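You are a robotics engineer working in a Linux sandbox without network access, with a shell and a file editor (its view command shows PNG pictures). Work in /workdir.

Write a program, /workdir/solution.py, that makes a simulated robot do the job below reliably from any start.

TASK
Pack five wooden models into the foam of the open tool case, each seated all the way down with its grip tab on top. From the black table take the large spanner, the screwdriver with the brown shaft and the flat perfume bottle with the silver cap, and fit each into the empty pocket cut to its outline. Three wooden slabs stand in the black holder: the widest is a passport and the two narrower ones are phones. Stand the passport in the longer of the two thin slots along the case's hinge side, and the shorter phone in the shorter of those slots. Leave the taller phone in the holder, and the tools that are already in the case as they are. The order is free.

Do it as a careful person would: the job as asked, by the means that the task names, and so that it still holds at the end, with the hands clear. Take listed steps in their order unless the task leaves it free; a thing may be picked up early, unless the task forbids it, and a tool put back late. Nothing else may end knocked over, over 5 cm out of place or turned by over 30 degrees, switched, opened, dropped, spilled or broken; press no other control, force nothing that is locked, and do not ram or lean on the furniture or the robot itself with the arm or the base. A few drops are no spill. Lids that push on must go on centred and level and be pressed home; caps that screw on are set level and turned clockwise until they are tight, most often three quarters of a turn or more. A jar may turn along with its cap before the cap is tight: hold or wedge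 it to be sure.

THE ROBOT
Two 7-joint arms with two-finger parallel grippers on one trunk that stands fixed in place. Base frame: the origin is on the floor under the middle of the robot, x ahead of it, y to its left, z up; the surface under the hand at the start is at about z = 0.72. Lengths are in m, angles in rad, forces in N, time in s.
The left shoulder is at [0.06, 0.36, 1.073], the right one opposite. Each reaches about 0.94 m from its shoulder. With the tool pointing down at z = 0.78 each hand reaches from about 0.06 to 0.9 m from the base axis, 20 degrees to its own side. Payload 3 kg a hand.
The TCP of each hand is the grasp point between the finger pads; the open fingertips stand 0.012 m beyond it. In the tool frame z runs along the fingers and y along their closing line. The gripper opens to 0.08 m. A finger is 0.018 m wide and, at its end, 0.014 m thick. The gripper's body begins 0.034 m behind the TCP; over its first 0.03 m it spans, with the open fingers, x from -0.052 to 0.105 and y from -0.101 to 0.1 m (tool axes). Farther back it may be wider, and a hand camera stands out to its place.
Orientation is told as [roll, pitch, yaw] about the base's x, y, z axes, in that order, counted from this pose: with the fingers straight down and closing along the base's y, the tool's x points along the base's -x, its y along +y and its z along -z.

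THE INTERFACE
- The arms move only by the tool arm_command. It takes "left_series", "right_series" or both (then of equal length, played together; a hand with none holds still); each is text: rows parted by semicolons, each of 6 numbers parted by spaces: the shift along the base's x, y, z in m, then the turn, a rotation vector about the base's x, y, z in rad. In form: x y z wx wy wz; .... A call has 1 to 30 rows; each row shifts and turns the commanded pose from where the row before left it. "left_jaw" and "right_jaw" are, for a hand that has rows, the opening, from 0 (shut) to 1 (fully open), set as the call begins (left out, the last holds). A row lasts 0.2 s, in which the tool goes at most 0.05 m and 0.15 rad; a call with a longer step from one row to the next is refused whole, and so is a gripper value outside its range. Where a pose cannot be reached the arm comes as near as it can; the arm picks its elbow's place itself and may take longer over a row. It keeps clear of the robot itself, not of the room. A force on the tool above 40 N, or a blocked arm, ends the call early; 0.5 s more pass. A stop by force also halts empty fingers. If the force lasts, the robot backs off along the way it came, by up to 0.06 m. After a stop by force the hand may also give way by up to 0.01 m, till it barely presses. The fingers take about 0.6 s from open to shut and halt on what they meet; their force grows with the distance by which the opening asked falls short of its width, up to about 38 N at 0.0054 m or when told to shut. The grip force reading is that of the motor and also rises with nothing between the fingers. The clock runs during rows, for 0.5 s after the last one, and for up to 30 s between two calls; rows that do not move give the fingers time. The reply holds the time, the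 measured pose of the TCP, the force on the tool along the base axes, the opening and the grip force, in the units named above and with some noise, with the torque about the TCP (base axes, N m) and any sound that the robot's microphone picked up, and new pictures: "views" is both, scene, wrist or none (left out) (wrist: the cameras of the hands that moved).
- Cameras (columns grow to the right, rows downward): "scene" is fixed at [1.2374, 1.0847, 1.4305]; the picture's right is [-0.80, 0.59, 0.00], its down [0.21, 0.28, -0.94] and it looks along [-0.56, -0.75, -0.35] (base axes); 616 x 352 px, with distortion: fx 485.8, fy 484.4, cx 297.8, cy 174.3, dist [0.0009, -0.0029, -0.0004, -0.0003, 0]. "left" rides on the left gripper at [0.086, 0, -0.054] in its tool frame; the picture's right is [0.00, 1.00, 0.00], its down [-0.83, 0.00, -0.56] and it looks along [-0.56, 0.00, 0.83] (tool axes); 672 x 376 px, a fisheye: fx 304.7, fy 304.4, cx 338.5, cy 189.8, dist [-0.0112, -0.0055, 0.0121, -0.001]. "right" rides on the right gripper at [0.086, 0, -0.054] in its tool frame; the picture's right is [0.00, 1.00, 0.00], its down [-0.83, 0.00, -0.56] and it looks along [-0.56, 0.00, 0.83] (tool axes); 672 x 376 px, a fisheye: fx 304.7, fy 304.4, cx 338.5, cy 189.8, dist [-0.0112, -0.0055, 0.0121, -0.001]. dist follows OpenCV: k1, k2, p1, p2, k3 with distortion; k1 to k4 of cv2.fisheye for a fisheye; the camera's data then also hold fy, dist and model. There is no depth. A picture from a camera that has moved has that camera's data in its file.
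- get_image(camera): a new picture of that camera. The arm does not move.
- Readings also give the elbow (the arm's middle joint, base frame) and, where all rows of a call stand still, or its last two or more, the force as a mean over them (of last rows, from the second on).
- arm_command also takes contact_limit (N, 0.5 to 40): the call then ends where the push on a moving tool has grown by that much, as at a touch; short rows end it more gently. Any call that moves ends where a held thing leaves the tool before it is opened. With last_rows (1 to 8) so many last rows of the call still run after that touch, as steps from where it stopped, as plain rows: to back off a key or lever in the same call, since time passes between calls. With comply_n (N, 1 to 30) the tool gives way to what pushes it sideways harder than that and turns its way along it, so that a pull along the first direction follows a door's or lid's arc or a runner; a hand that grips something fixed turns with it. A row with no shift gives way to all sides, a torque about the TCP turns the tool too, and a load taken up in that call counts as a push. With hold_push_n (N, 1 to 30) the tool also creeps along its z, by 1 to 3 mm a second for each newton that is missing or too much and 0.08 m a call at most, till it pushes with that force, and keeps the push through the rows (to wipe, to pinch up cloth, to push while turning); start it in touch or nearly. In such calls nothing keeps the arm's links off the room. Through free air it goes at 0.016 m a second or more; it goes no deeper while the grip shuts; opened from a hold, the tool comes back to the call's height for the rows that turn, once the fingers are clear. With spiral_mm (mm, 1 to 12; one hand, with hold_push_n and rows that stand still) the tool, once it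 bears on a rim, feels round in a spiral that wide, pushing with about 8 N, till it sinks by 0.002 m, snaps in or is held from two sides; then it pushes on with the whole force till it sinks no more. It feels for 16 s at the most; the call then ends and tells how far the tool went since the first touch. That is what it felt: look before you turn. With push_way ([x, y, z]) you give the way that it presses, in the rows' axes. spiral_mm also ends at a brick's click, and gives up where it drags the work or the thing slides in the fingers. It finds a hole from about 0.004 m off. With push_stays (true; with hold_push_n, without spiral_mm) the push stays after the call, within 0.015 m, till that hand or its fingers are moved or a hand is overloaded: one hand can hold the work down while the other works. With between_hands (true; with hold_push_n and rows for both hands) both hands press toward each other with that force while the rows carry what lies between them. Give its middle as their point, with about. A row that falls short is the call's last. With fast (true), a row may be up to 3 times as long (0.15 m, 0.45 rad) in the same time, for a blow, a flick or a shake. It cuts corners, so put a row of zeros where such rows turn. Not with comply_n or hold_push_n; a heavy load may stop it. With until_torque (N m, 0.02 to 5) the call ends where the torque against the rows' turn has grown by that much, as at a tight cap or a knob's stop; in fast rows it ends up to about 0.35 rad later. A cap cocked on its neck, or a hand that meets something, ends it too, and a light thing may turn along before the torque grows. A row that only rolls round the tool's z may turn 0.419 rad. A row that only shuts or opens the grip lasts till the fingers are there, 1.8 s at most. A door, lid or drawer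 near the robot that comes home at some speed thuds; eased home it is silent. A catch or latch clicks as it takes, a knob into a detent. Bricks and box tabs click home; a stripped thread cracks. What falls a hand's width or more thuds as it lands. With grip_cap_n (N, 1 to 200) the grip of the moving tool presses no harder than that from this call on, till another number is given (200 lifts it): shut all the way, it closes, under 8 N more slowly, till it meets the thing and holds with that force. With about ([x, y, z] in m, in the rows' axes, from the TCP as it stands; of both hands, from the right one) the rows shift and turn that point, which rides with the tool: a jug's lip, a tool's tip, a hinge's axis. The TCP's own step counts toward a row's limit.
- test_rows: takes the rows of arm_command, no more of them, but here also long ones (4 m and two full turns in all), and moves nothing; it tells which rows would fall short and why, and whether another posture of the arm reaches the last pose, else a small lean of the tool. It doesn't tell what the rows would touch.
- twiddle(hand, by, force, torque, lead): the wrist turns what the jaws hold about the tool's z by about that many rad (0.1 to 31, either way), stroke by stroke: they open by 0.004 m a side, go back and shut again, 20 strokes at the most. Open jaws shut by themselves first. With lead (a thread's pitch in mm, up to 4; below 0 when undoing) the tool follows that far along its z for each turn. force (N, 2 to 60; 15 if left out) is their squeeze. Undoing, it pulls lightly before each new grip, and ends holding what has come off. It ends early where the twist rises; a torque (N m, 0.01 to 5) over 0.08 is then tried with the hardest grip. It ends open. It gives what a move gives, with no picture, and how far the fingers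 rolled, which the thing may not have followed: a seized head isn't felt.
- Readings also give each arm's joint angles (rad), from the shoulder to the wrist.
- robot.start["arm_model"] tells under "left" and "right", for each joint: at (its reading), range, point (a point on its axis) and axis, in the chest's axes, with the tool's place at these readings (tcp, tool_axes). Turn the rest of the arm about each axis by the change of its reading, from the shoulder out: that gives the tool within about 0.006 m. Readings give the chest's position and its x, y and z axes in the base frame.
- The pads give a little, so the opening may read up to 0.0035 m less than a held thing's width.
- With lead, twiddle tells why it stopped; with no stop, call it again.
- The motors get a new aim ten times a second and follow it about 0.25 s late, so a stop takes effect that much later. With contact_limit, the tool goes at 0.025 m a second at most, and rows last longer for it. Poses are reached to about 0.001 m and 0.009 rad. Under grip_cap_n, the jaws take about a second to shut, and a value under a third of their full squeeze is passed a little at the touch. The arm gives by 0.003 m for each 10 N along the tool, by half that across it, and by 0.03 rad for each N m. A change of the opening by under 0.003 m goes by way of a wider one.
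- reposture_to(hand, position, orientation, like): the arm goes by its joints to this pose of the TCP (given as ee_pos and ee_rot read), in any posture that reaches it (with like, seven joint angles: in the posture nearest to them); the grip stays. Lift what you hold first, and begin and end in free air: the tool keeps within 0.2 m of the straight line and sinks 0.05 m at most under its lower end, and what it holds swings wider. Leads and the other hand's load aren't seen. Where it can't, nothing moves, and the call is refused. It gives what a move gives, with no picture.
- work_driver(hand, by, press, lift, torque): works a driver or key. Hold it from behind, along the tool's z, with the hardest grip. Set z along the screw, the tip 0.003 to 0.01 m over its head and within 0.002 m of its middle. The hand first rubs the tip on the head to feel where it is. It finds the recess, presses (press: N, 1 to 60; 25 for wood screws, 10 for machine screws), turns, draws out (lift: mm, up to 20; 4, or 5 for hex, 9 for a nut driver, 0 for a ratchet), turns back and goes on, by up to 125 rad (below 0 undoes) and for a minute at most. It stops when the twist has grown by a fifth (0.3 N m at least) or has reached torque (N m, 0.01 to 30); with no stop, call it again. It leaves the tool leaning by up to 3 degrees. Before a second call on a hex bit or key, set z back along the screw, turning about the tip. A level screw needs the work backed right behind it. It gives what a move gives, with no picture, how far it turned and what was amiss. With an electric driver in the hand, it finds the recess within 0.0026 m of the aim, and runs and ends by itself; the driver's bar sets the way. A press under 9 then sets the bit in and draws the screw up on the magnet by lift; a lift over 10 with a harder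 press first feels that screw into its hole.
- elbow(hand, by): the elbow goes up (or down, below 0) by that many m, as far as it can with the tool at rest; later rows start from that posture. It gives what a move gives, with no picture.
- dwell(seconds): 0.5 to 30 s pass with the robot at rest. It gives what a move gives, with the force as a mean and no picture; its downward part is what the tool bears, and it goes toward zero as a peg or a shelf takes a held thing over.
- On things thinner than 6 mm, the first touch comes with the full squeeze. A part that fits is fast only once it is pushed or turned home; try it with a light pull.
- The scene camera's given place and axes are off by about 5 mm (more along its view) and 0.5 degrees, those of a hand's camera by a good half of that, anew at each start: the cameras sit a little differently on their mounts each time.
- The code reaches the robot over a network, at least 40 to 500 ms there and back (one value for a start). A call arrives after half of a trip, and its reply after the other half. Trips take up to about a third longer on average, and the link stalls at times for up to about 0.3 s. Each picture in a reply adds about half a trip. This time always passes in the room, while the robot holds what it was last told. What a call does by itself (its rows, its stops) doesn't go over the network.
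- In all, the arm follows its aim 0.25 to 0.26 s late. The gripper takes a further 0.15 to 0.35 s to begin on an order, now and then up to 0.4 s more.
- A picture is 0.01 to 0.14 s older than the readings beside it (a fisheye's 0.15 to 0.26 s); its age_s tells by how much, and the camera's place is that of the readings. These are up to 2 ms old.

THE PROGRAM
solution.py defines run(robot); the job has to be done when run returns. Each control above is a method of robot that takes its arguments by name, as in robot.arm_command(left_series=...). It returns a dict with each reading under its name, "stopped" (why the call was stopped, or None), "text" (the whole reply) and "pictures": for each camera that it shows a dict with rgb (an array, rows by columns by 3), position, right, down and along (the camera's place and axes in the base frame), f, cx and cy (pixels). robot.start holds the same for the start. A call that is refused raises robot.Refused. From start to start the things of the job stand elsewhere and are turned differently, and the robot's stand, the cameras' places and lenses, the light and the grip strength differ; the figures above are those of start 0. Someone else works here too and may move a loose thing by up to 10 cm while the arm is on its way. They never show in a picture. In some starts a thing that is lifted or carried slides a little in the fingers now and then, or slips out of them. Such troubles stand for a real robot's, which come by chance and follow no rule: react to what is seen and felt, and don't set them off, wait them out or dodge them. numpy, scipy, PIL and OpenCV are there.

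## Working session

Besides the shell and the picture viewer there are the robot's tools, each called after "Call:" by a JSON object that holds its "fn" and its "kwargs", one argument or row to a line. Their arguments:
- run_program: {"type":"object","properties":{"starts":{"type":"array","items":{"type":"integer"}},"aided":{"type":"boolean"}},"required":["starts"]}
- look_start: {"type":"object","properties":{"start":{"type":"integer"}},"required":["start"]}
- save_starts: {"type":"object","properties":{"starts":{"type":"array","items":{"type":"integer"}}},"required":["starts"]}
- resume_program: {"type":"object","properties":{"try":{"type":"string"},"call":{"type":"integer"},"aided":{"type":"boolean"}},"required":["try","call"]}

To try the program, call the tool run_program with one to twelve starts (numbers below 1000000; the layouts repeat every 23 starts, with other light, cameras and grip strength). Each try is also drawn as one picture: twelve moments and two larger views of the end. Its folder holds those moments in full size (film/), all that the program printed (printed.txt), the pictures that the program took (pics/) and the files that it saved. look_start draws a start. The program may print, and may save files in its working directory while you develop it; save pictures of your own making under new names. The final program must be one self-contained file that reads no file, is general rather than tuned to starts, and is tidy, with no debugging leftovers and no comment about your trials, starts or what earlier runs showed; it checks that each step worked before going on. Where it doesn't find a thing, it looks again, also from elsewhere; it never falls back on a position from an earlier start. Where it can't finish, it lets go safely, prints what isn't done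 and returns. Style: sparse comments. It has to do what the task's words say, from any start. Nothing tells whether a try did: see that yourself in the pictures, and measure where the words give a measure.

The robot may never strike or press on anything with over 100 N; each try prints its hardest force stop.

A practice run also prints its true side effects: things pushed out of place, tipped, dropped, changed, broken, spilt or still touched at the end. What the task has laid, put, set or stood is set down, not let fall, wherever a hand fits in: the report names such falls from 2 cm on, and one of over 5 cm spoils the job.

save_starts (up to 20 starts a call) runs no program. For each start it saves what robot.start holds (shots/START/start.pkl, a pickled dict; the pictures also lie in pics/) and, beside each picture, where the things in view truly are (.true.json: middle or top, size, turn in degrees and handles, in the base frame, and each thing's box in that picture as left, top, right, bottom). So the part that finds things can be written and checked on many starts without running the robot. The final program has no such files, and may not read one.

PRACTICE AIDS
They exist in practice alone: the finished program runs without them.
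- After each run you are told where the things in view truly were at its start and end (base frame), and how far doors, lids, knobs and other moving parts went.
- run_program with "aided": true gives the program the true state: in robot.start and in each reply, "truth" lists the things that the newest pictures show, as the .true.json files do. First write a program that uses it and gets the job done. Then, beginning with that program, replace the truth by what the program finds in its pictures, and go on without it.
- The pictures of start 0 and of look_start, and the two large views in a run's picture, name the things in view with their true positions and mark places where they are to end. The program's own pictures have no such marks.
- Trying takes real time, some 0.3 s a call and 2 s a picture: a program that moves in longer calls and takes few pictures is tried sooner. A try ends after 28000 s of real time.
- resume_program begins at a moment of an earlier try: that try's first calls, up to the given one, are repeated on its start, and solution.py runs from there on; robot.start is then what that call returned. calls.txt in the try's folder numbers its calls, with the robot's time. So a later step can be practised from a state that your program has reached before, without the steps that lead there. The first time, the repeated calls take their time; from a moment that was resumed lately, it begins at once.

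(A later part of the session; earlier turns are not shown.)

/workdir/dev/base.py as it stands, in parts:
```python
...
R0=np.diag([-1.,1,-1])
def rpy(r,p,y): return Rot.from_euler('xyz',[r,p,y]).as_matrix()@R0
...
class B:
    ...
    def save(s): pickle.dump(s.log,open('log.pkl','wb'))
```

Call:
{"fn": "run_program", "kwargs": {
  "starts": [0],
  "aided": true
}}

```text
start 0: the program ran to its end; ended at 72 s after 30 calls; force stops 0; side effects: none; picture: runs/004_start0/film.png
truly, at the start (base frame, m): large wooden spanner middle [0.441, 0.346, 0.738], turned -92.0 degrees; large spanner pocket top [0.788, -0.018, 0.912], turned 1.0 degrees; wooden screwdriver middle [0.318, 0.253, 0.746], turned -70.0 degrees; screwdriver pocket top [0.776, 0.055, 0.898], turned 180.0 degrees; wooden passport middle [0.408, -0.113, 0.817], turned -90.0 degrees; small wooden phone middle [0.408, -0.256, 0.818], turned -90.0 degrees; wooden perfume bottle middle [0.349, 0.058, 0.744], turned -73.0 degrees; perfume pocket top [0.706, -0.158, 0.904], turned -90.0 degrees; near stay link middle [0.592, -0.316, 1.077], turned to -0.0 degrees (shut 0.0, open 178.0); near stay arm middle [0.588, -0.194, 0.982], turned to -0.0 degrees (shut -4.0, open 175.0); near case latch middle [0.733, 0.176, 0.888], turned to 176.0 degrees (shut 0.0, open 176.0); large wooden phone middle [0.436, -0.256, 0.832], turned -90.0 degrees; slotted holder middle [0.42, -0.18, 0.759], turned -90.0 degrees
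truly, at the end (base frame, m): large wooden spanner middle [0.441, 0.346, 0.738], turned -92.0 degrees; large spanner pocket top [0.788, -0.018, 0.912], turned 1.0 degrees; wooden screwdriver middle [0.318, 0.253, 0.746], turned -70.0 degrees; screwdriver pocket top [0.776, 0.055, 0.898], turned 180.0 degrees; wooden passport middle [0.408, -0.113, 0.817], turned -90.0 degrees; passport pocket top [0.714, -0.229, 0.843], turned 0.0 degrees; small wooden phone middle [0.408, -0.256, 0.818], turned -90.0 degrees; phone pocket top [0.821, -0.228, 0.818], turned 0.0 degrees; wooden perfume bottle middle [0.349, 0.058, 0.744], turned -73.0 degrees; perfume pocket top [0.706, -0.158, 0.904], turned -90.0 degrees; near stay arm middle [0.588, -0.194, 0.982], turned to -0.0 degrees (shut -4.0, open 175.0); near stay link middle [0.592, -0.316, 1.077], turned to -0.0 degrees (shut 0.0, open 178.0); tool case lid middle [0.913, -0.429, 1.197], turned to 93.9 degrees (shut 0.0, open 94.0); tool case middle [0.913, -0.077, 0.855], turned -90.0 degrees; near case latch middle [0.733, 0.176, 0.888], turned to 176.0 degrees (shut 0.0, open 176.0); wooden torch middle [1.043, 0.055, 0.921], turned 180.0 degrees
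truly, parts that move: near stay link turns from 0 (shut) to 178 (open) degrees: -0 at the start, -0 to -0 on the way, -0 at the end; near stay arm turns from -4 (shut) to 175 (open) degrees: -0 at the start, -0 to -0 on the way, -0 at the end; near case latch turns from 0 (shut) to 176 (open) degrees: 176 at the start, 176 to 176 on the way, 176 at the end; far case latch turns from 0 (shut) to 176 (open) degrees: 176 at the start, 176 to 176 on the way, 176 at the end; tool case lid turns from 0 (shut) to 94 (open) degrees: 93.9 at the start, 93.9 to 93.9 on the way, 93.9 at the end
.159, 2.731, -0.009, 0.429, -2.133] 23.4
left [0.441  0.3146 0.8696] err [ 0.3 -0.8  1.3] [ 0.08 -0.1   0.05] None [0.215, 0.019, 0.056, 2.644, -0.752, 0.787, -0.674] 25.6
left [0.3287 0.2235 0.8796] err [ 0.5  0.6 -1.6] [ 0.09 -0.18 -0.3 ] None [0.389, -0.105, 0.225, 2.744, -0.335, 0.963, -0.361] 27.4
left [0.3051 0.2883 0.878 ] err [ 1.5 -4.7 -0.4] [ 1.59  0.82 -0.13] None [-0.635, -1.234, 1.415, 3.033, 1.346, 1.251, -1.737] 31.3
left [0.3475 0.2637 0.8796] err [ 0.5 -0.3  1.5] [0.09 0.06 0.28] None [-1.285, -1.171, 1.515, 2.611, 1.129, 1.747, -0.356] 34.7
left [0.2827 0.2401 0.878 ] err [2.9 0.5 1.9] [-0.45  1.24 -0.12] None [-0.513, -1.719, 1.534, 3.033, 1.55, 1.745, -0.056] 36.3
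left [0.3115 0.216  0.878 ] err [ 0.8  0.6 -1.2] [-0.2  -0.14  0.1 ] None [-0.581, -1.401, 1.494, 2.939, 1.466, 1.419, 1.019] 38.9
left [0.379  0.058  0.8996] err [0.7 0.3 0.6] [-0.2  -0.32 -0.06] None [-1.171, -1.049, 1.646, 2.197, 1.105, 1.733, -0.131] 42.1
left [0.3001 0.058  0.8945] err [-0.6  0.2  0.4] [ 0.52  0.29 -0.  ] None [-0.501, -1.283, 1.497, 2.641, 1.358, 1.358, 0.014] 43.9
left [0.349  0.1069 0.8945] err [-0.4 -0.2 -0.9] [-0.    0.17  0.22] None [-0.66, -1.115, 1.499, 2.656, 1.285, 1.208, -1.705] 47.3
left [0.349  0.028  0.8996] err [0.3 0.3 0.3] [-0.09  0.2   0.22] None [-0.792, -1.279, 1.632, 2.217, 0.853, 1.463, -1.318] 49.1
left [0.45 0.35 1.15] err [-1.4 -0.1 -1.9] [ 0.23  0.11 -0.52] None [-1.344, -1.138, 0.908, 2.323, 0.801, 1.691, -0.735] 52.5
right [ 0.3599 -0.18    1.0311] err [-1.8 -3.3 -1.2] [0. 0. 0.] None [0.216, -0.614, 0.318, 2.744, 0.215, 1.0, 0.361] 54.7
right [ 0.4485 -0.18    1.0395] err [1.2 2.3 0.9] [ 0.05 -0.09  0.26] None [0.127, -0.019, 0.227, 2.135, 0.178, 1.522, 0.295] 56.5
right [ 0.39   -0.232   1.0311] err [1.  1.1 0.1] [ 0.16  0.04 -0.41] None [0.257, -0.56, 0.112, 2.721, 0.075, 0.979, -0.73] 59.3
right [ 0.42   -0.2401  1.0311] err [-0.2 -2.1 -0.4] [-0.11 -0.    0.3 ] None [0.333, -0.473, -0.016, 2.658, -0.01, 0.956, -1.25] 61.0
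right [ 0.45 -0.18  1.2 ] err [-1.4  1.4 -0.2] [ 0.   -0.23  0.  ] None [0.082, -0.438, 0.291, 2.168, 0.124, 1.393, 0.325] 64.5
right [ 0.7  -0.12  1.2 ] err [-0.2  0.6  0.1] [-0.23  0.17  0.  ] None [0.141, 0.475, 0.325, 1.098, -0.147, 1.595, 0.428] 66.8
right [ 0.72 -0.15  1.1 ] err [ 0.6 -1.3  0.8] [ 0.11  0.17 -0.  ] None [0.079, 0.469, 0.298, 1.358, -0.134, 1.337, 0.379] 68.5
right [ 0.72 -0.15  1.15] err [-1.   0.4 -1. ] [-0.11 -0.11 -0.1 ] None [-0.079, 0.506, 0.55, 1.236, -0.26, 1.47, -1.127] 71.9
```

```bash
cd /workdir; ls runs/004_start0 runs/004_start0/pics | head -30; head -30 runs/004_start0/printed.txt | cut -c1-400; head -5 runs/004_start0/calls.txt | cut -c1-300; cat > dev/mont.py <<'E'
import sys
from PIL import Image, ImageDraw
def mont(files,out,cols=3,scale=1.0):
    ims=[Image.open(f).convert('RGB') for f in files]
    w,h=[int(v*scale) for v in ims[0].size]
    W=Image.new('RGB',(w*cols,h*((len(ims)+cols-1)//cols)))
    for i,(im,f) in enumerate(zip(ims,files)):
        im=im.resize((w,h),Image.LANCZOS); ImageDraw.Draw(im).text((3,3),'/'.join(f.split('/')[-3::2]),fill=(0,255,0))
        W.paste(im,(w*(i%cols),h*(i//cols)))
    W.save(out)
if __name__=='__main__': mont(sys.argv[4:],sys.argv[1],int(sys.argv[2]),float(sys.argv[3]))
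E
python3 dev/mont.py pics/m.png 3 1 $(ls runs/004_start0/pics/*left.png | sed -n 2,16p)
```

```text
runs/004_start0:
calls.txt
film
film.png
log.pkl
pics
printed.txt
solution.py

runs/004_start0/pics:
000_left.json
000_left.png
000_right.json
000_right.png
000_scene.json
000_scene.png
002_left.json
002_left.png
003_left.json
003_left.png
005_left.json
005_left.png
006_left.json
006_left.png
007_left.json
007_left.png
010_left.json
010_left.png
011_left.json
011_left.png
right [ 0.4 -0.3  1.2] err [0.3 0.6 0.1] [0. 0. 0.] None [0.08, -0.679, 0.07, 2.367, 0.044, 1.452, 0.131] 1.6
left [0.6 0.1 1.2] err [-1.6 -0.5 -0.5] [0. 0. 0.] None [0.213, 0.119, 0.255, 1.592, -0.031, 1.435, 0.469] 3.6
clock: 3.6
left_ee_pos: [0.5984, 0.0995, 1.1995]
left_ee_rot: [0.0, 0.0, 0.0]
left_force: [0.0, 0.2, -0.1]
left_mean force: [-0.18, -0.69, 0.22]
left_ft_torque: [0.01, -0.04, 0.04]
left_width: 0.0799
left_finger_force: 0.1
left_joint angles: [0.213, 0.119, 0.255, 1.592, -0.031, 1.435, 0.469]
left_elbow: [0.1697, 0.3159, 1.3757]
right_ee_pos: [0.4003, -0.2995, 1.2002]
right_ee_rot: [0.0, 0.0, 0.0]
right_force: [0.2, 0.5, -0.4]
right_mean force: [-0.04, 0.13, 0.19]
right_ft_torque: [0.03, 0.0, 0.0]
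right_width: 0.0802
right_finger_force: 0.0
right_joint angles: [0.08, -0.679, 0.07, 2.367, 0.044, 1.452, 0.131]
right_elbow: [-0.0724, -0.3662, 1.3732]
left joints allow a turn about the tool's z of: [4.014, -1.571]
chest position: [-0.0001, -0.0001, 1.0729]
chest axes: [[1.0, -0.0001, 0.0], [0.0001, 1.0, 0.0001], [0.0, -0.0001, 1.0]]
left [ 0.7288 -0.02    1.1407] err [-53.3  49.6  21.8] [ 0.01 -8.08  0.11] None [0.387, 0.885, 0.246, 0.457, -0.087, 1.991, 0.536] 5.4
left [ 0.7344 -0.0103  1.1407] err [-59.   40.   21.1] [-4.09 -7.26 59.47] None [0.387, 0.885, 0.246, 0.461, -0.089, 1.991, 0.527] 6.2
left [ 0.7456 -0.0103  1.1407] err [-70.2  40.1  21.2] [ -8.47  -4.8  118.85] None [0.393, 0.897, 0.244, 0.435, -0.093, 2.002, 0.518] 7.0
left [0.74   0.0626 1.1242] err [-0.2 -0.4  0.1] [ 0.11 -0.11 -0.01] None [0.272, 0.719, 0.265, 0.892, -0.176, 1.548, -1.093] 10.4
left [0.45 0.3  1.15] err [-0.2 -3.1  0.9] [0.   0.   0.11] None [0.014, -0.522, 0.124, 2.377, 0.065, 1.285, 0.105] 13.8
left [0.4724 0.346  0.8696] err [-0.2  2.1 -0.7] [-0.15 -0.03 -0.14] None [-0.04, 0.234, 0.063, 2.304, 0.0, 1.127, 0.024] 16.4
1 1.6 s arm_command
2 3.6 s arm_command
3 5.4 s arm_command
4 6.2 s arm_command
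5 7.0 s arm_command
```

View /workdir/pics/m.png

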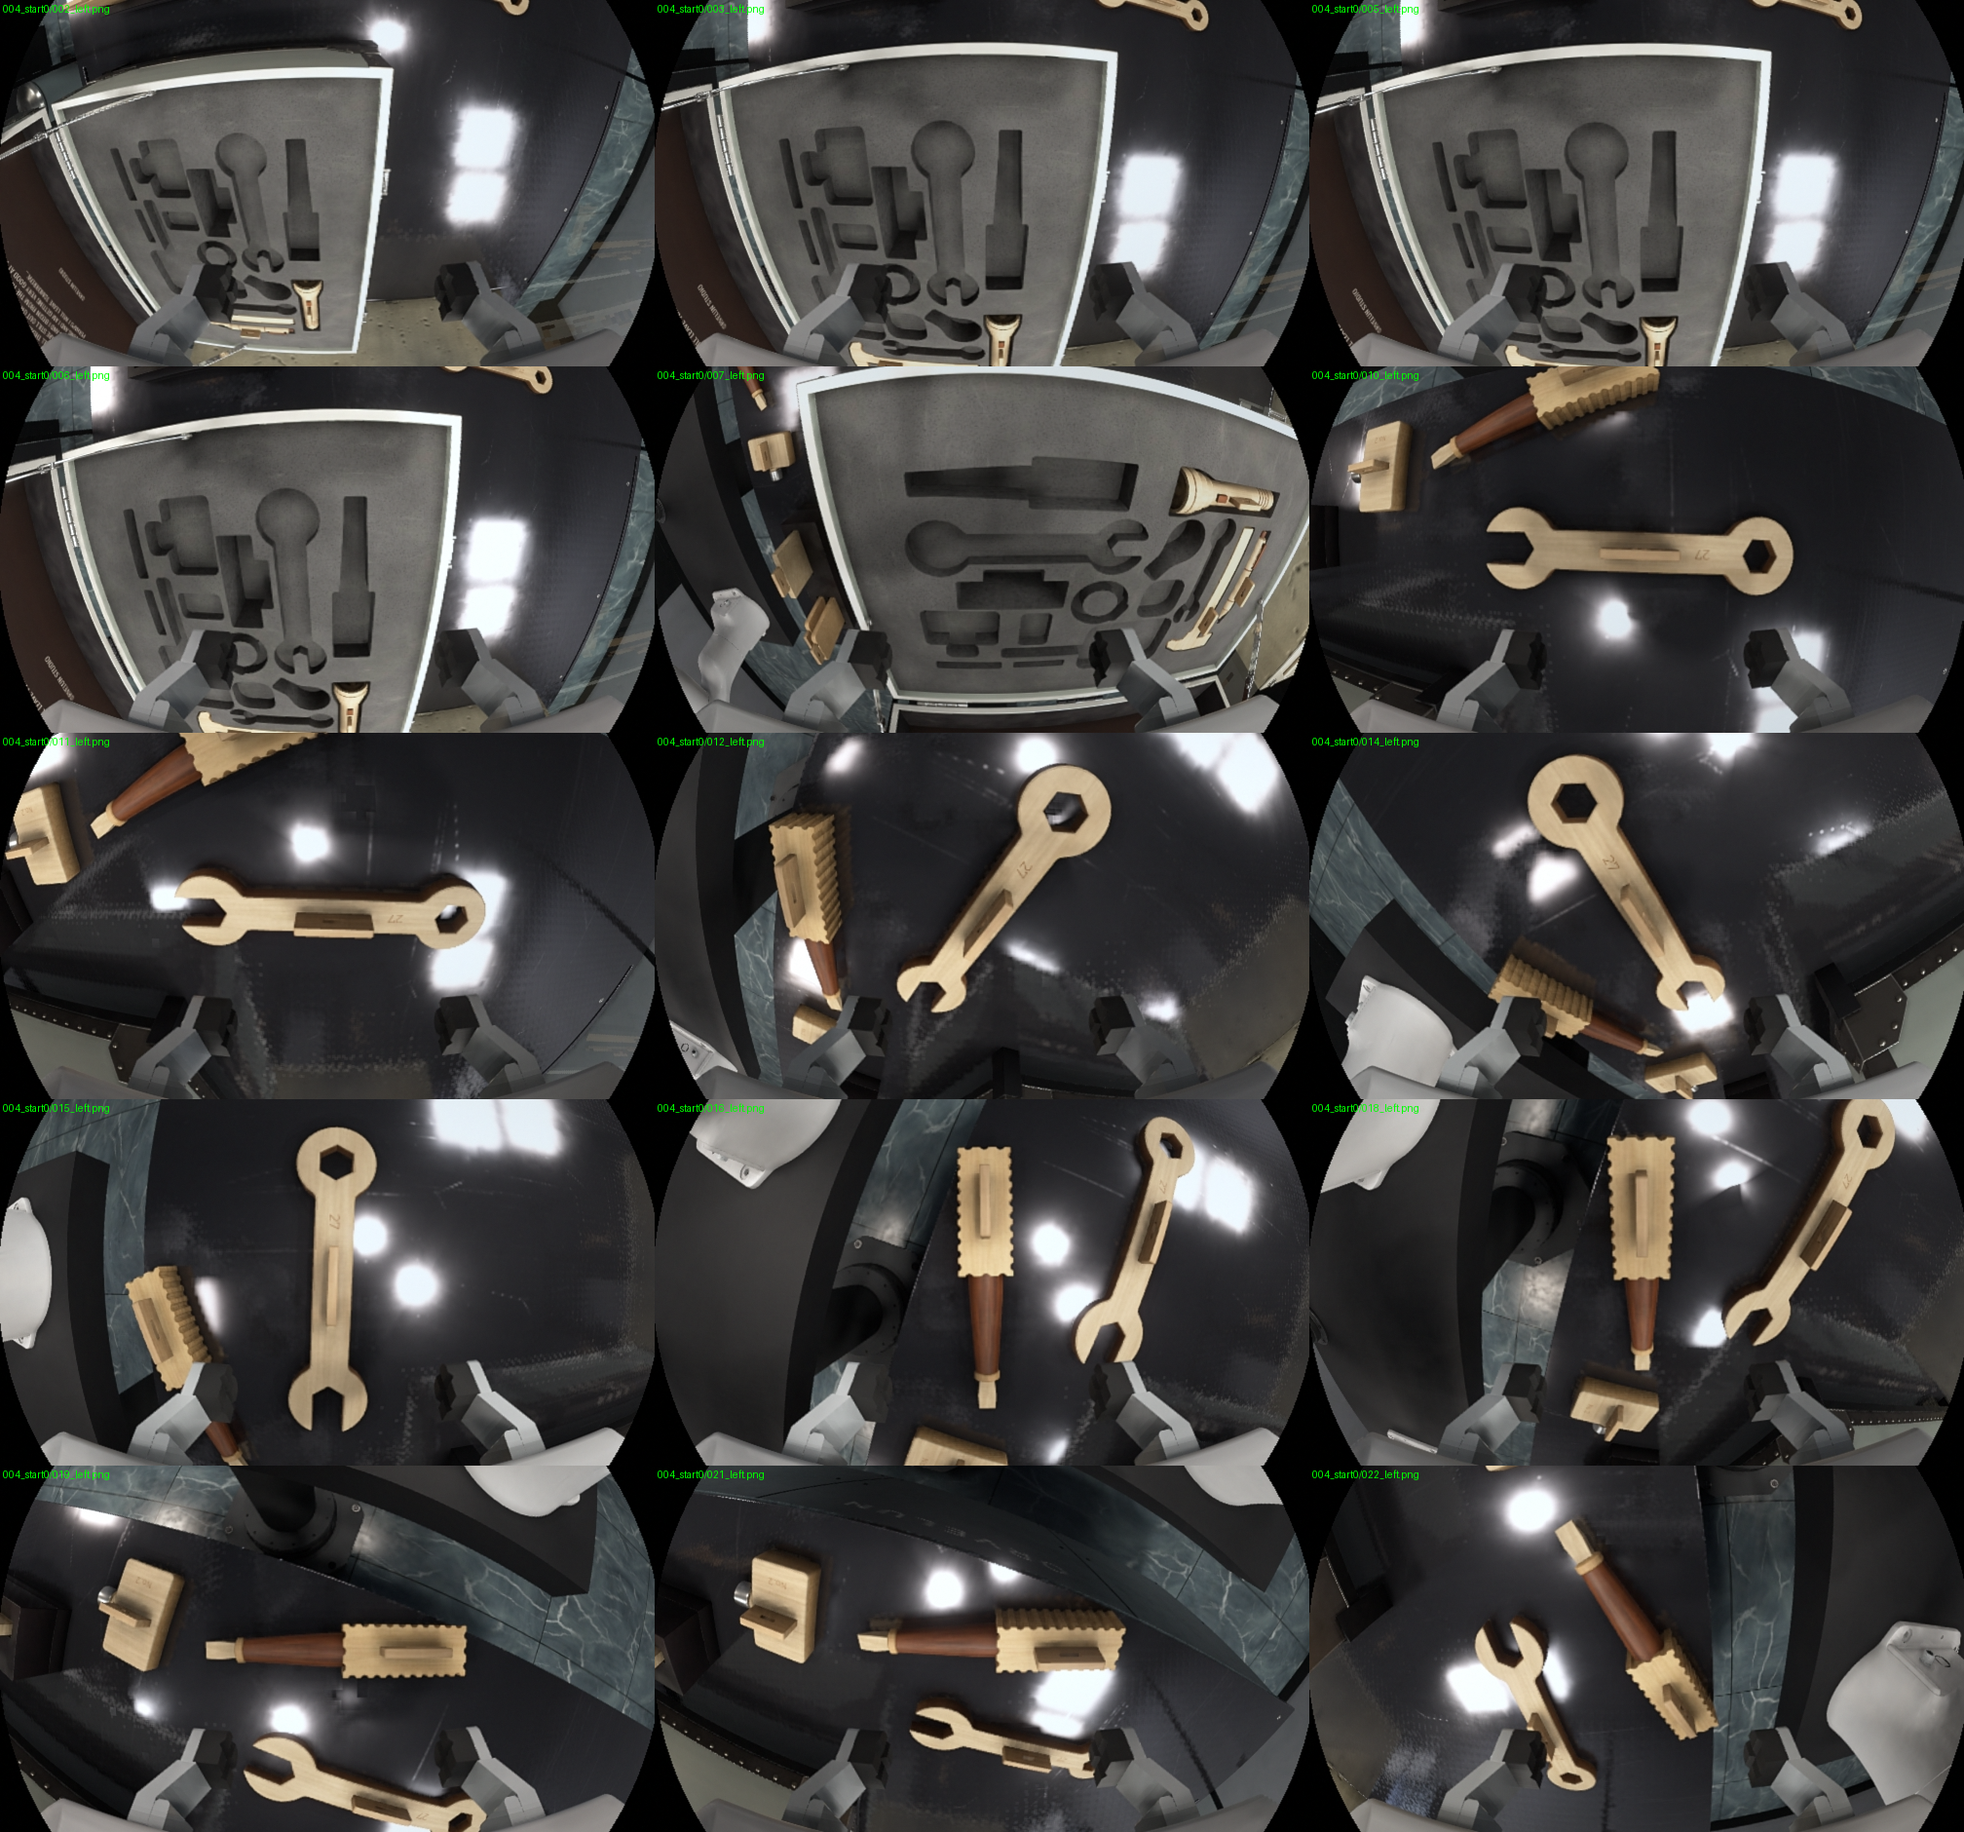

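```bash
cd /workdir; python3 dev/mont.py pics/m.png 3 1 $(ls runs/004_start0/pics/*left.png | sed -n 17,20p) $(ls runs/004_start0/pics/*right.png | sed -n 2,9p) runs/004_start0/pics/030_scene.png; ls runs/004_start0/pics/*scene.png
```

```text
runs/004_start0/pics/000_scene.png
runs/004_start0/pics/038_scene.png
runs/004_start0/pics/039_scene.png
runs/004_start0/pics/040_scene.pngTraceback (most recent call last):
  File "/workdir/dev/mont.py", line 11, in <module>
    if __name__=='__main__': mont(sys.argv[4:],sys.argv[1],int(sys.argv[2]),float(sys.argv[3]))
                             ~~~~^^^^^^^^^^^^^^^^^^^^^^^^^^^^^^^^^^^^^^^^^^^^^^^^^^^^^^^^^^^^^^
  File "/workdir/dev/mont.py", line 4, in mont
    ims=[Image.open(f).convert('RGB') for f in files]
         ~~~~~~~~~~^^^
    fp = builtins.open(filename, "rb")
FileNotFoundError: [Errno 2] No such file or directory: 'runs/004_start0/pics/030_scene.png'
```

View /workdir/pics/m.png

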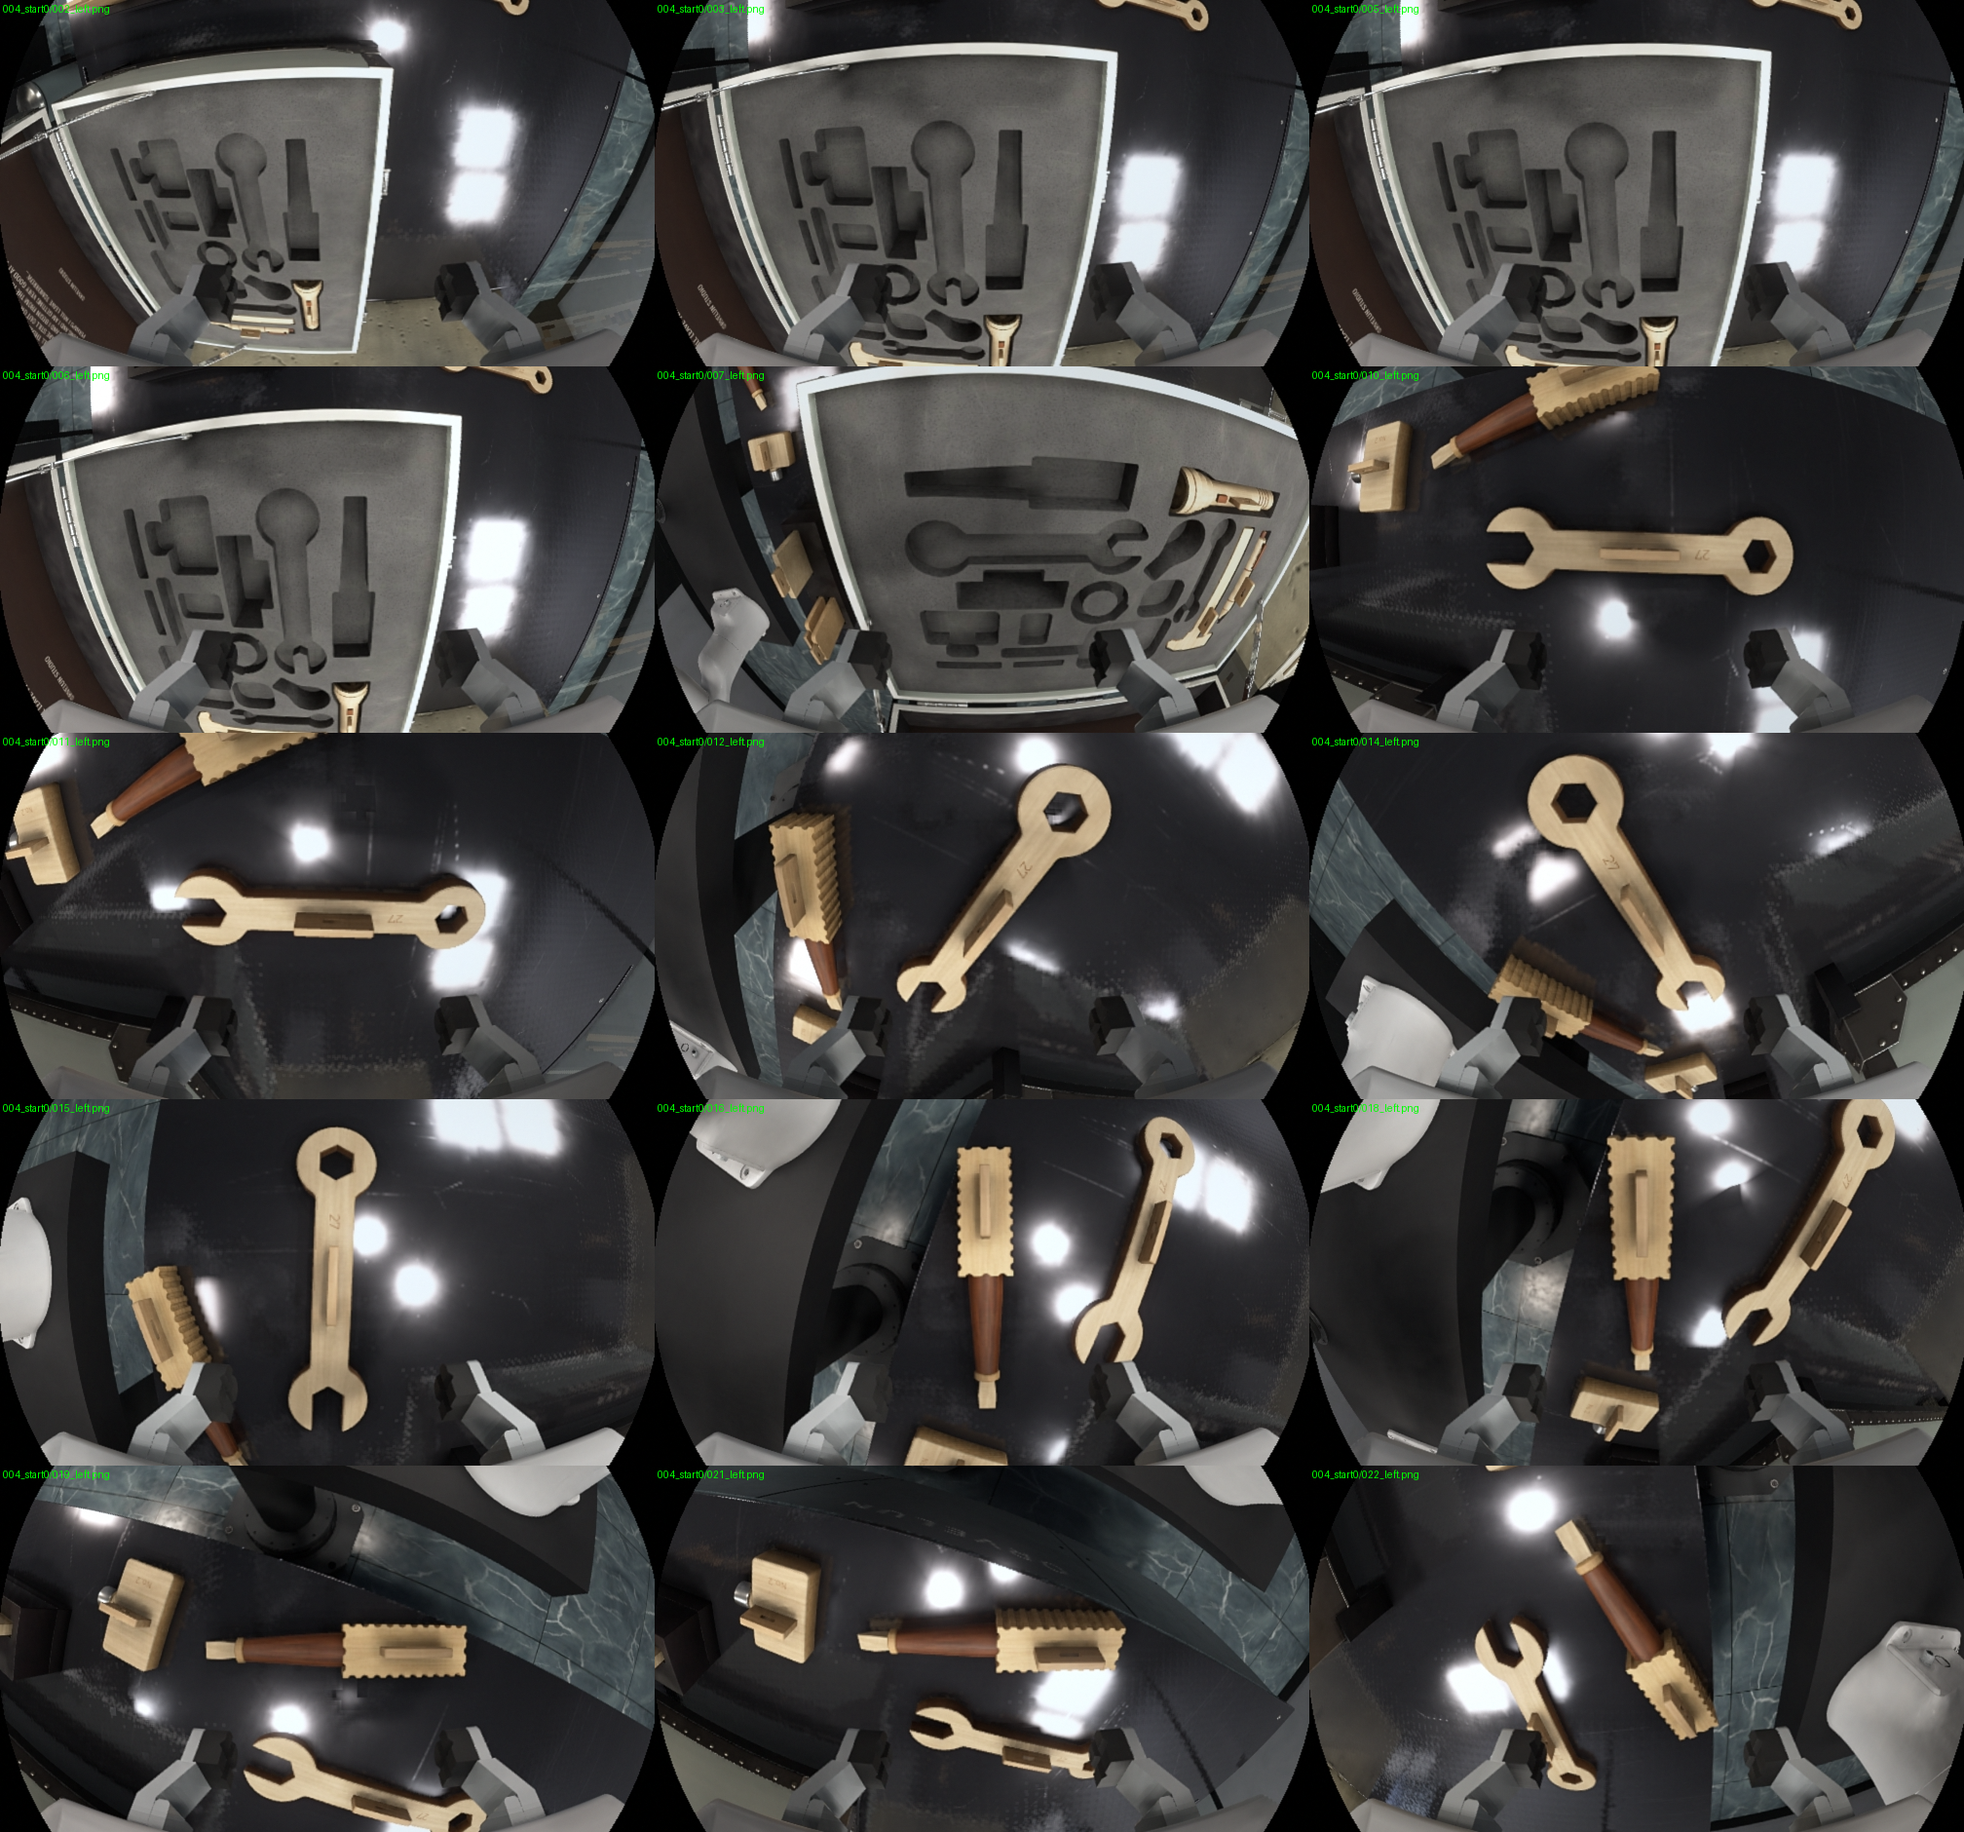

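```bash
cd /workdir; python3 dev/mont.py pics/m.png 3 0.95 $(ls runs/004_start0/pics/*left.png | sed -n 17,20p) $(ls runs/004_start0/pics/*right.png | sed -n 2,8p) runs/004_start0/pics/040_scene.png
```

```text
(no output)
```

View /workdir/pics/m.png

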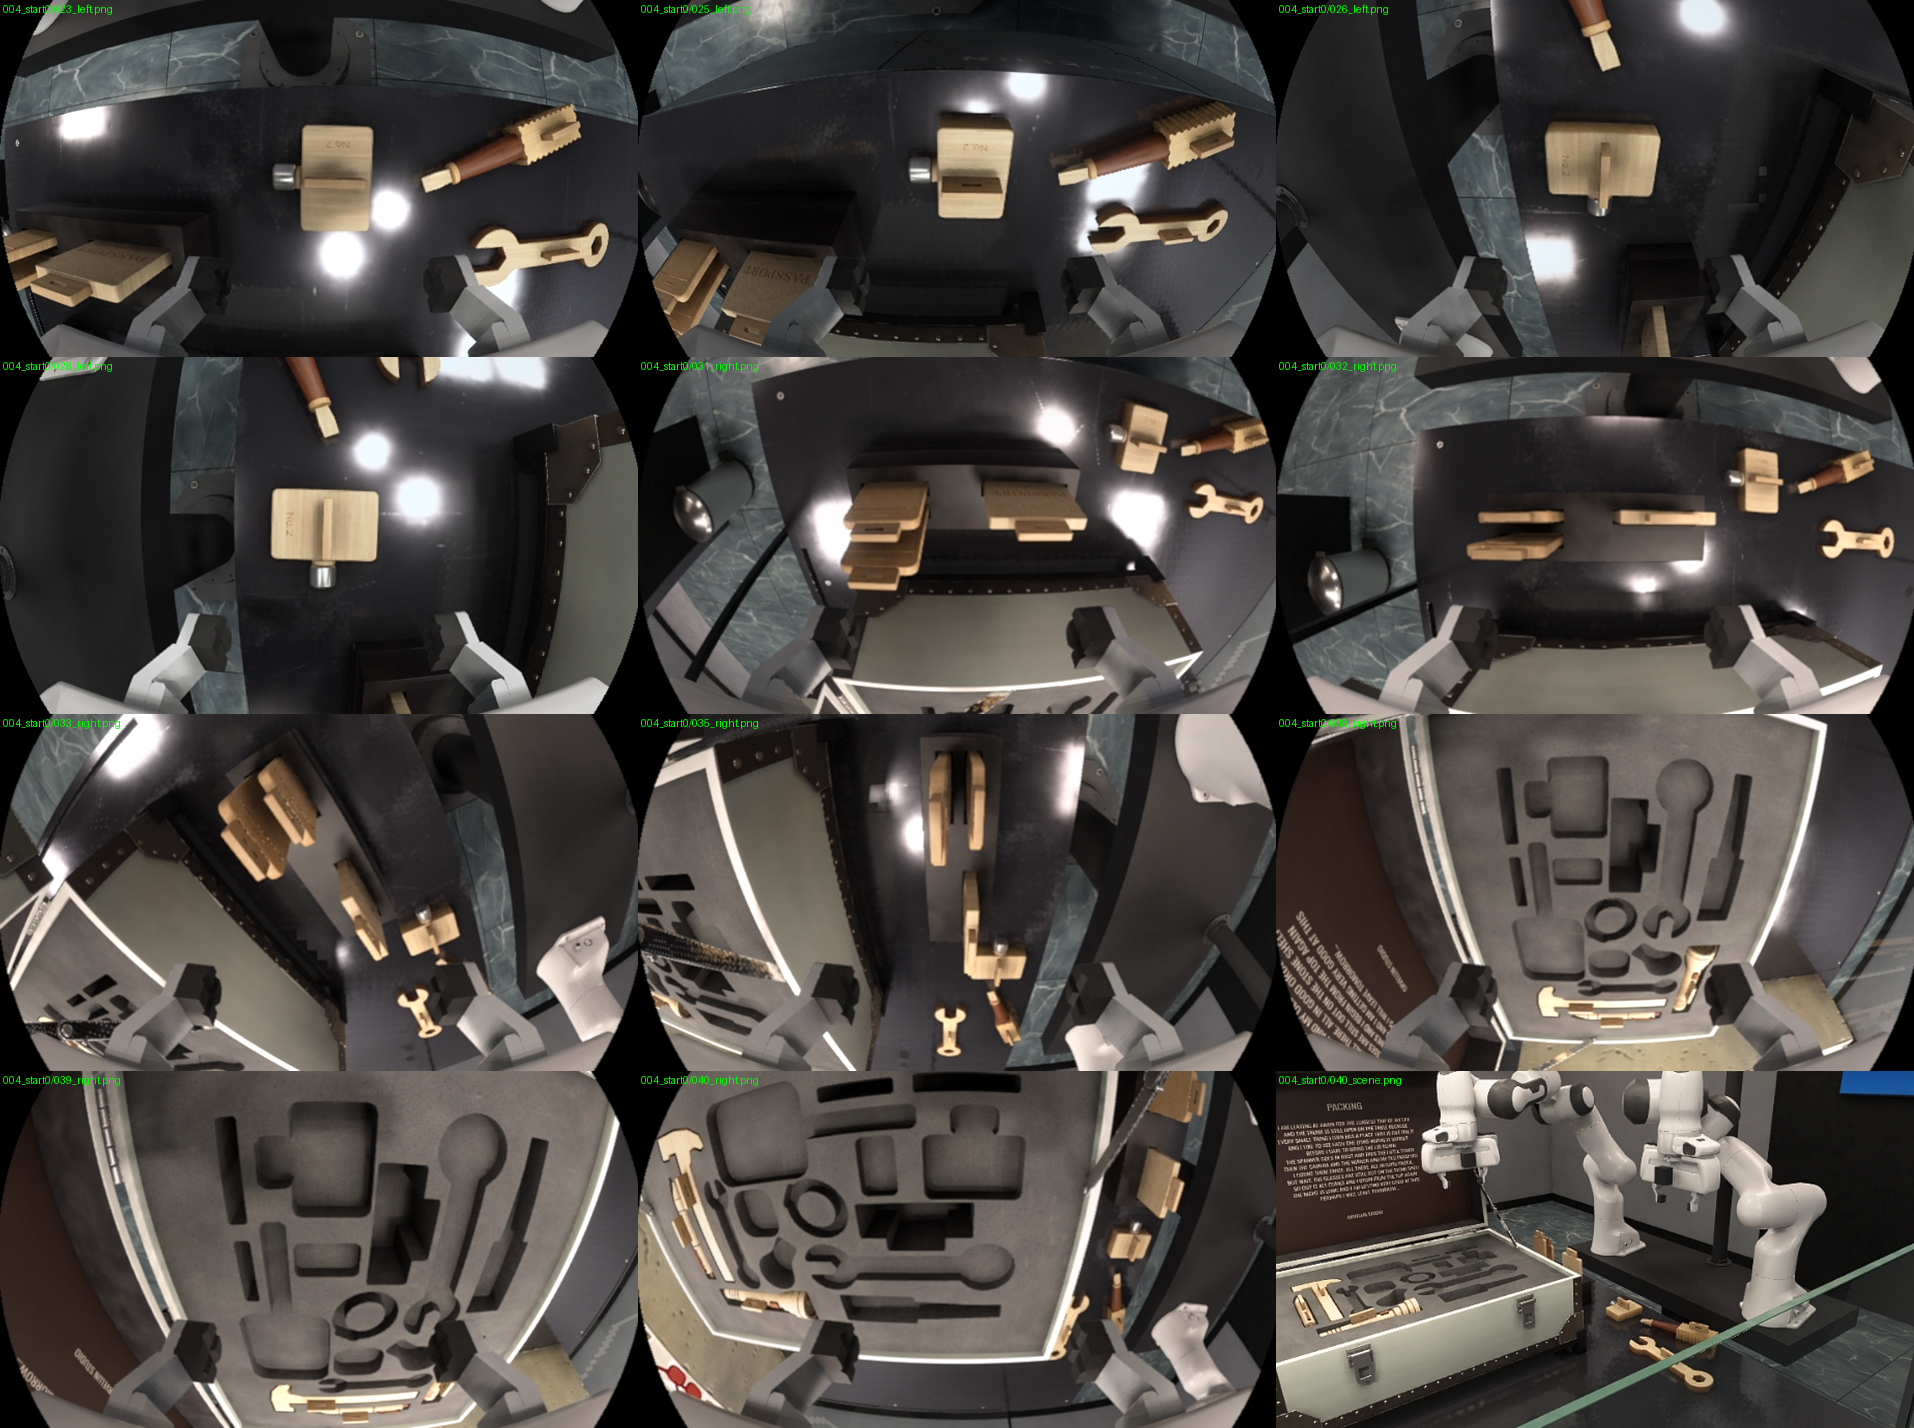

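```bash
cd /workdir; cat > dev/vis0.py <<'E'
import numpy as np, cv2, pickle, sys
from scipy.spatial.transform import Rotation as Rot
from scipy.optimize import least_squares
from base import *
class V:
    def __init__(s,rep,h):
        p=rep['pictures'][h]; s.h=h; s.rgb=p['rgb']; s.p=p; s.rep=rep
        R=np.stack([p['right'],p['down'],p['along']],1); u,_,vt=np.linalg.svd(R); s.R0=u@vt; s.c0=np.array(p['position'])
        s.set(np.zeros(6))
    def set(s,e):
        s.R=s.R0@Rot.from_rotvec(e[3:6]).as_matrix(); s.c=s.c0+s.R0@e[:3]
    def proj(s,X):
        q=(X-s.c)@s.R; p=s.p; r=np.hypot(q[...,0],q[...,1])+1e-12; t=np.arctan2(r,q[...,2]); k=p['dist']; t2=t*t
        if p['model']=='fisheye': d=t*(1+t2*(k[0]+t2*(k[1]+t2*(k[2]+t2*k[3]))))/r
        else: d=1/q[...,2]
        return np.stack([p['cx']+p['f']*d*q[...,0],p['cy']+p['fy']*d*q[...,1]],-1)
    def ray(s,uv):
        p=s.p; x=(uv[...,0]-p['cx'])/p['f']; y=(uv[...,1]-p['cy'])/p['fy']; d=np.hypot(x,y)+1e-12; t=d.copy(); k=p['dist']
        for _ in range(8):
            t2=t*t; t=d/(1+t2*(k[0]+t2*(k[1]+t2*(k[2]+t2*k[3]))))
        return np.stack([np.sin(t)*x/d,np.sin(t)*y/d,np.cos(t)],-1)@s.R.T
    def rect(s,o,ex,ey,nx,ny,res):
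        j,i=np.meshgrid(np.arange(nx),np.arange(ny))
        X=np.array(o)+res*(j[...,None]*np.array(ex)+i[...,None]*np.array(ey))
        uv=s.proj(X).astype(np.float32)
        return cv2.remap(s.rgb,uv[...,0],uv[...,1],cv2.INTER_CUBIC)
def load(run):
    L=pickle.load(open(run+'/log.pkl','rb'))
    return [V(r,h) for r in L for h in r['pictures'] if h!='scene']
def save(f,im): cv2.imwrite(f,im[...,::-1])
E
cat > dev/ba.py <<'E'
from vis0 import *
def calib(vs):
    sift=cv2.SIFT_create(contrastThreshold=.01); F=[]
    for v in vs:
        g=cv2.cvtColor(v.rgb,cv2.COLOR_RGB2GRAY); m=np.full(g.shape,255,np.uint8); m[255:,:270]=0; m[255:,430:]=0; m[350:]=0
        m[cv2.dilate((g>240).astype(np.uint8),np.ones((25,25)))>0]=0
        sift=cv2.SIFT_create(contrastThreshold=.01,enable_precise_upscale=True)
        k,d=sift.detectAndCompute(g,m); ok=np.array([x.size<8 for x in k]); F.append((np.array([x.pt for x in k])[ok],d[ok]))
    M=[]
    def epi(a,b,ua,ub):
        ra,rb=a.ray(ua),b.ray(ub); t=b.c-a.c; n=np.cross(t,ra); n2=np.cross(t,rb)
        return (n*rb).sum(1)/np.sqrt((n*n).sum(1)+(n2*n2).sum(1))*304
    for i in range(len(vs)):
        for j in range(i):
            if np.linalg.norm(vs[i].c-vs[j].c)<.02: continue
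            m=cv2.BFMatcher().knnMatch(F[i][1],F[j][1],k=2); m=[a for a,b in m if a.distance<.7*b.distance]
            if len(m)<6: continue
            ua=F[i][0][[a.queryIdx for a in m]]; ub=F[j][0][[a.trainIdx for a in m]]
            ok=abs(epi(vs[i],vs[j],ua,ub))<6
            if ok.sum()>5: M.append((i,j,ua[ok],ub[ok]))
    def f(x):
        for v in vs: v.set(x[:6] if v.h=='left' else x[6:])
        return np.concatenate([epi(vs[i],vs[j],a,b) for i,j,a,b in M]+[x/.03])
    r0=f(np.zeros(12)); s=least_squares(f,np.zeros(12),loss='cauchy',f_scale=.4,x_scale=.003); r=f(s.x)
    print(len(M),len(r),np.median(abs(r0)),np.median(abs(r)))
    print(np.round(s.x.reshape(2,6)*1e3,2)); print(np.round(np.sqrt(np.diag(np.linalg.inv(s.jac.T@s.jac))).reshape(2,6)*.4e3,2))
    return s.x
if __name__=='__main__':
    vs=load(sys.argv[1]); x=calib(vs); np.save(sys.argv[1]+'/cal.npy',x)
    for v in vs[:3]+vs[-3:]:
        R=rpy(*v.rep[v.h+'_ee_rot']); print(np.round(R.T@(v.c0-v.rep[v.h+'_ee_pos']),4),np.round(R.T@v.R0,4).ravel(),v.rep[v.h+'_ee_rot'])
E
cd dev; python3 ba.py ../runs/004_start0
```

```text
92 1966 0.6446930143361882 0.26298442454200954
[[-2.74 -0.9  -5.79 -3.23  2.53  0.83]
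 [-1.95  3.34  1.74 -4.29  2.75 -1.85]]
[[0.07 0.14 0.22 0.21 0.17 0.29]
 [0.18 0.26 0.41 0.31 0.27 0.34]]
[ 0.0858 -0.0011 -0.0542] [-7.000e-04 -8.274e-01 -5.616e-01  1.000e+00 -1.500e-03  9.000e-04
 -1.600e-03 -5.616e-01  8.274e-01] [0.0, 0.0, 0.0]
[ 0.086  -0.0011 -0.0547] [ 7.000e-04 -8.274e-01 -5.616e-01  1.000e+00 -2.000e-04  1.500e-03
 -1.400e-03 -5.616e-01  8.274e-01] [0.0, 0.208, 0.002]
[ 0.0858 -0.0009 -0.0541] [ 8.000e-04 -8.268e-01 -5.625e-01  1.000e+00  8.000e-04  3.000e-04
  2.000e-04 -5.625e-01  8.268e-01] [0.002, 0.21, -0.007]
[ 0.085  -0.0004 -0.0535] [ 9.000e-04 -8.279e-01 -5.608e-01  1.000e+00 -5.000e-04  2.400e-03
 -2.300e-03 -5.608e-01  8.279e-01] [-0.004, 0.003, 0.0]
[ 0.0851 -0.0001 -0.0538] [ 7.000e-04 -8.277e-01 -5.612e-01  1.000e+00 -2.000e-04  1.500e-03
 -1.300e-03 -5.612e-01  8.277e-01] [0.002, 0.003, 0.0]
[ 0.086  -0.0011 -0.0532] [-0.000e+00 -8.265e-01 -5.630e-01  1.000e+00 -8.000e-04  1.100e-03
 -1.300e-03 -5.630e-01  8.265e-01] [-0.002, 0.002, 1.569]
```

```bash
cd /workdir/dev; cat > t1.py <<'E'
from vis0 import *
np.set_printoptions(suppress=True,linewidth=150)
vs=load('../runs/004_start0')
for h in ('left','right'):
    W=[v for v in vs if v.h==h]
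    A=[];b=[]
    for v in W:
        R=rpy(*v.rep[h+'_ee_rot']); A.append(np.c_[R,np.eye(3)]); b.append(v.c0-v.rep[h+'_ee_pos'])
    A=np.vstack(A);b=np.concatenate(b); x=np.linalg.lstsq(A,b,rcond=None)[0]
    print(h,np.round(x*1e3,2),'rms',np.std(A@x-b)*1e3)
    x=np.linalg.lstsq(A[:,:3],b,rcond=None)[0]; print(np.round(x*1e3,2),np.std(A[:,:3]@x-b)*1e3)
    Rn=np.array([[0,1,0],[-.8272,0,-.5619],[-.5619,0,.8272]]).T
    for v in W[::2]:
        R=rpy(*v.rep[h+'_ee_rot']); print(np.round((v.c0-v.rep[h+'_ee_pos']-R@[.086,0,-.054])*1e3,1),np.round(Rot.from_matrix(v.R0@(R@Rn).T).as_rotvec()*1e3,1),v.rep[h+'_ee_rot'],v.p['age_s'])
x=np.load('../runs/004_start0/cal.npy')
for v in vs: v.set(x[:6] if v.h=='left' else x[6:])
F=[vs[i] for i in (0,1,4,-3,-2,-1)]
best=[]
for z in np.arange(.92,.936,.002):
    I=[cv2.cvtColor(v.rect([.66,-.25,z],[1,0,0],[0,1,0],230,340,.001),cv2.COLOR_RGB2GRAY).astype(np.float32) for v in F]
    G=[cv2.GaussianBlur(i,(0,0),1)-cv2.GaussianBlur(i,(0,0),3) for i in I]
    print(round(z,3),np.corrcoef([g.ravel() for g in G]).mean())
E
python3 t1.py
```

```text
left [ 86.2    0.02 -54.16   0.38  -1.05   0.1 ] rms 0.14394051124851956
[ 85.7   -0.45 -54.37] 0.49972994914568564
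[ 0.2 -1.1  0.2] [ 1.6  0.4 -0.7] [0.0, 0.0, 0.0] 0.169
[ 0.3 -0.9  0.1] [-0.1 -0.7  0.8] [0.002, 0.21, -0.007] 0.188
[ 0.6 -0.8  0.1] [0.2 0.9 0.8] [0.002, 0.002, -1.571] 0.197
[-0.  -1.1  0.3] [0.6 0.1 0.1] [0.003, 0.0, 0.002] 0.194
[ 0.2 -0.8  0.3] [ 1.  -0.1  1.5] [0.0, 0.0, -2.093] 0.171
[ 0.5 -0.9  0.2] [-0.8  0.4  0.1] [0.004, 0.524, -1.225] 0.177
[ 0.1 -1.   0.1] [ 0.7 -0.8  0.2] [0.002, 0.524, 0.355] 0.165
[ 0.4 -1.2  0.4] [1.  0.6 0.4] [-0.003, 0.003, 1.398] 0.191
[ 0.2 -1.1  0.2] [ 0.5 -0.2  0.5] [0.009, 0.005, 0.0] 0.191
[ 0.5 -0.9  0.3] [-0.2  0.5 -0.5] [-0.004, 0.522, -1.569] 0.192
right [ 85.99   0.06 -53.56   0.99  -0.23  -0.03] rms 0.15518314107112471
[ 85.46  -0.49 -53.6 ] 0.4058885995193375
[ 1.1  0.1 -0.6] [ 0.5 -0.1 -0.1] [0.0, 0.0, 0.0] 0.247
[ 0.8 -0.3 -0.5] [1.5 0.8 0.9] [0.002, -0.002, 1.04] 0.235
[ 1.  -0.4 -0.5] [2.3 1.3 0.9] [-0.004, 0.003, 0.0] 0.231
[ 1.1 -0.  -0.8] [ 1.3  1.3 -0. ] [-0.002, 0.002, 1.569] 0.234
0.92 0.23284025942426506
0.922 0.2883323591308502
0.924 0.3754558143017637
0.926 0.5289122129677285
0.928 0.7073830735211113
0.93 0.6806808848487103
0.932 0.46349147480464015
0.934 0.2946837558073779
0.936 0.21781466910453698
```

```bash
cd /workdir/dev; cat > t2.py <<'E'
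from vis0 import *
vs=load('../runs/004_start0')
x=np.load('../runs/004_start0/cal.npy')
for v in vs: v.set(x[:6] if v.h=='left' else x[6:])
F=[vs[i] for i in (1,4,-3,-2,-1)]
res=.0003; o=np.array([.56,.19,.929])
nx,ny=int(.6/res),int(.56/res)
I=[]
for v in F:
    g=cv2.cvtColor(v.rect(o,[1,0,0],[0,-1,0],nx,ny,res),cv2.COLOR_RGB2GRAY).astype(np.float32); I.append(g/np.median(g[500:1400,400:1200]))
I=np.array(I); m=np.median(I,0)
def grid(im,o,res,step=.02,sy=-1):
    im=im.copy()
    for k in range(-100,100):
        j=int(round((k*step-o[0])/res)); i=int(round((k*step-o[1])/res*sy))
        if 0<=j<im.shape[1]: im[::6,j]=(0,255,0); cv2.putText(im,'%d'%round(k*step*1e3),(j+2,12),0,.45,(255,255,0))
        if 0<=i<im.shape[0]: im[i,::6]=(0,255,0); cv2.putText(im,'%d'%round(k*step*1e3),(2,i-2),0,.45,(255,255,0))
    return im
im=np.clip((m-.2)*190,0,255).astype(np.uint8); im=np.dstack([im]*3)
save('../pics/m.png',grid(im,o,res))
E
python3 t2.py
```

```text
(no output)
```

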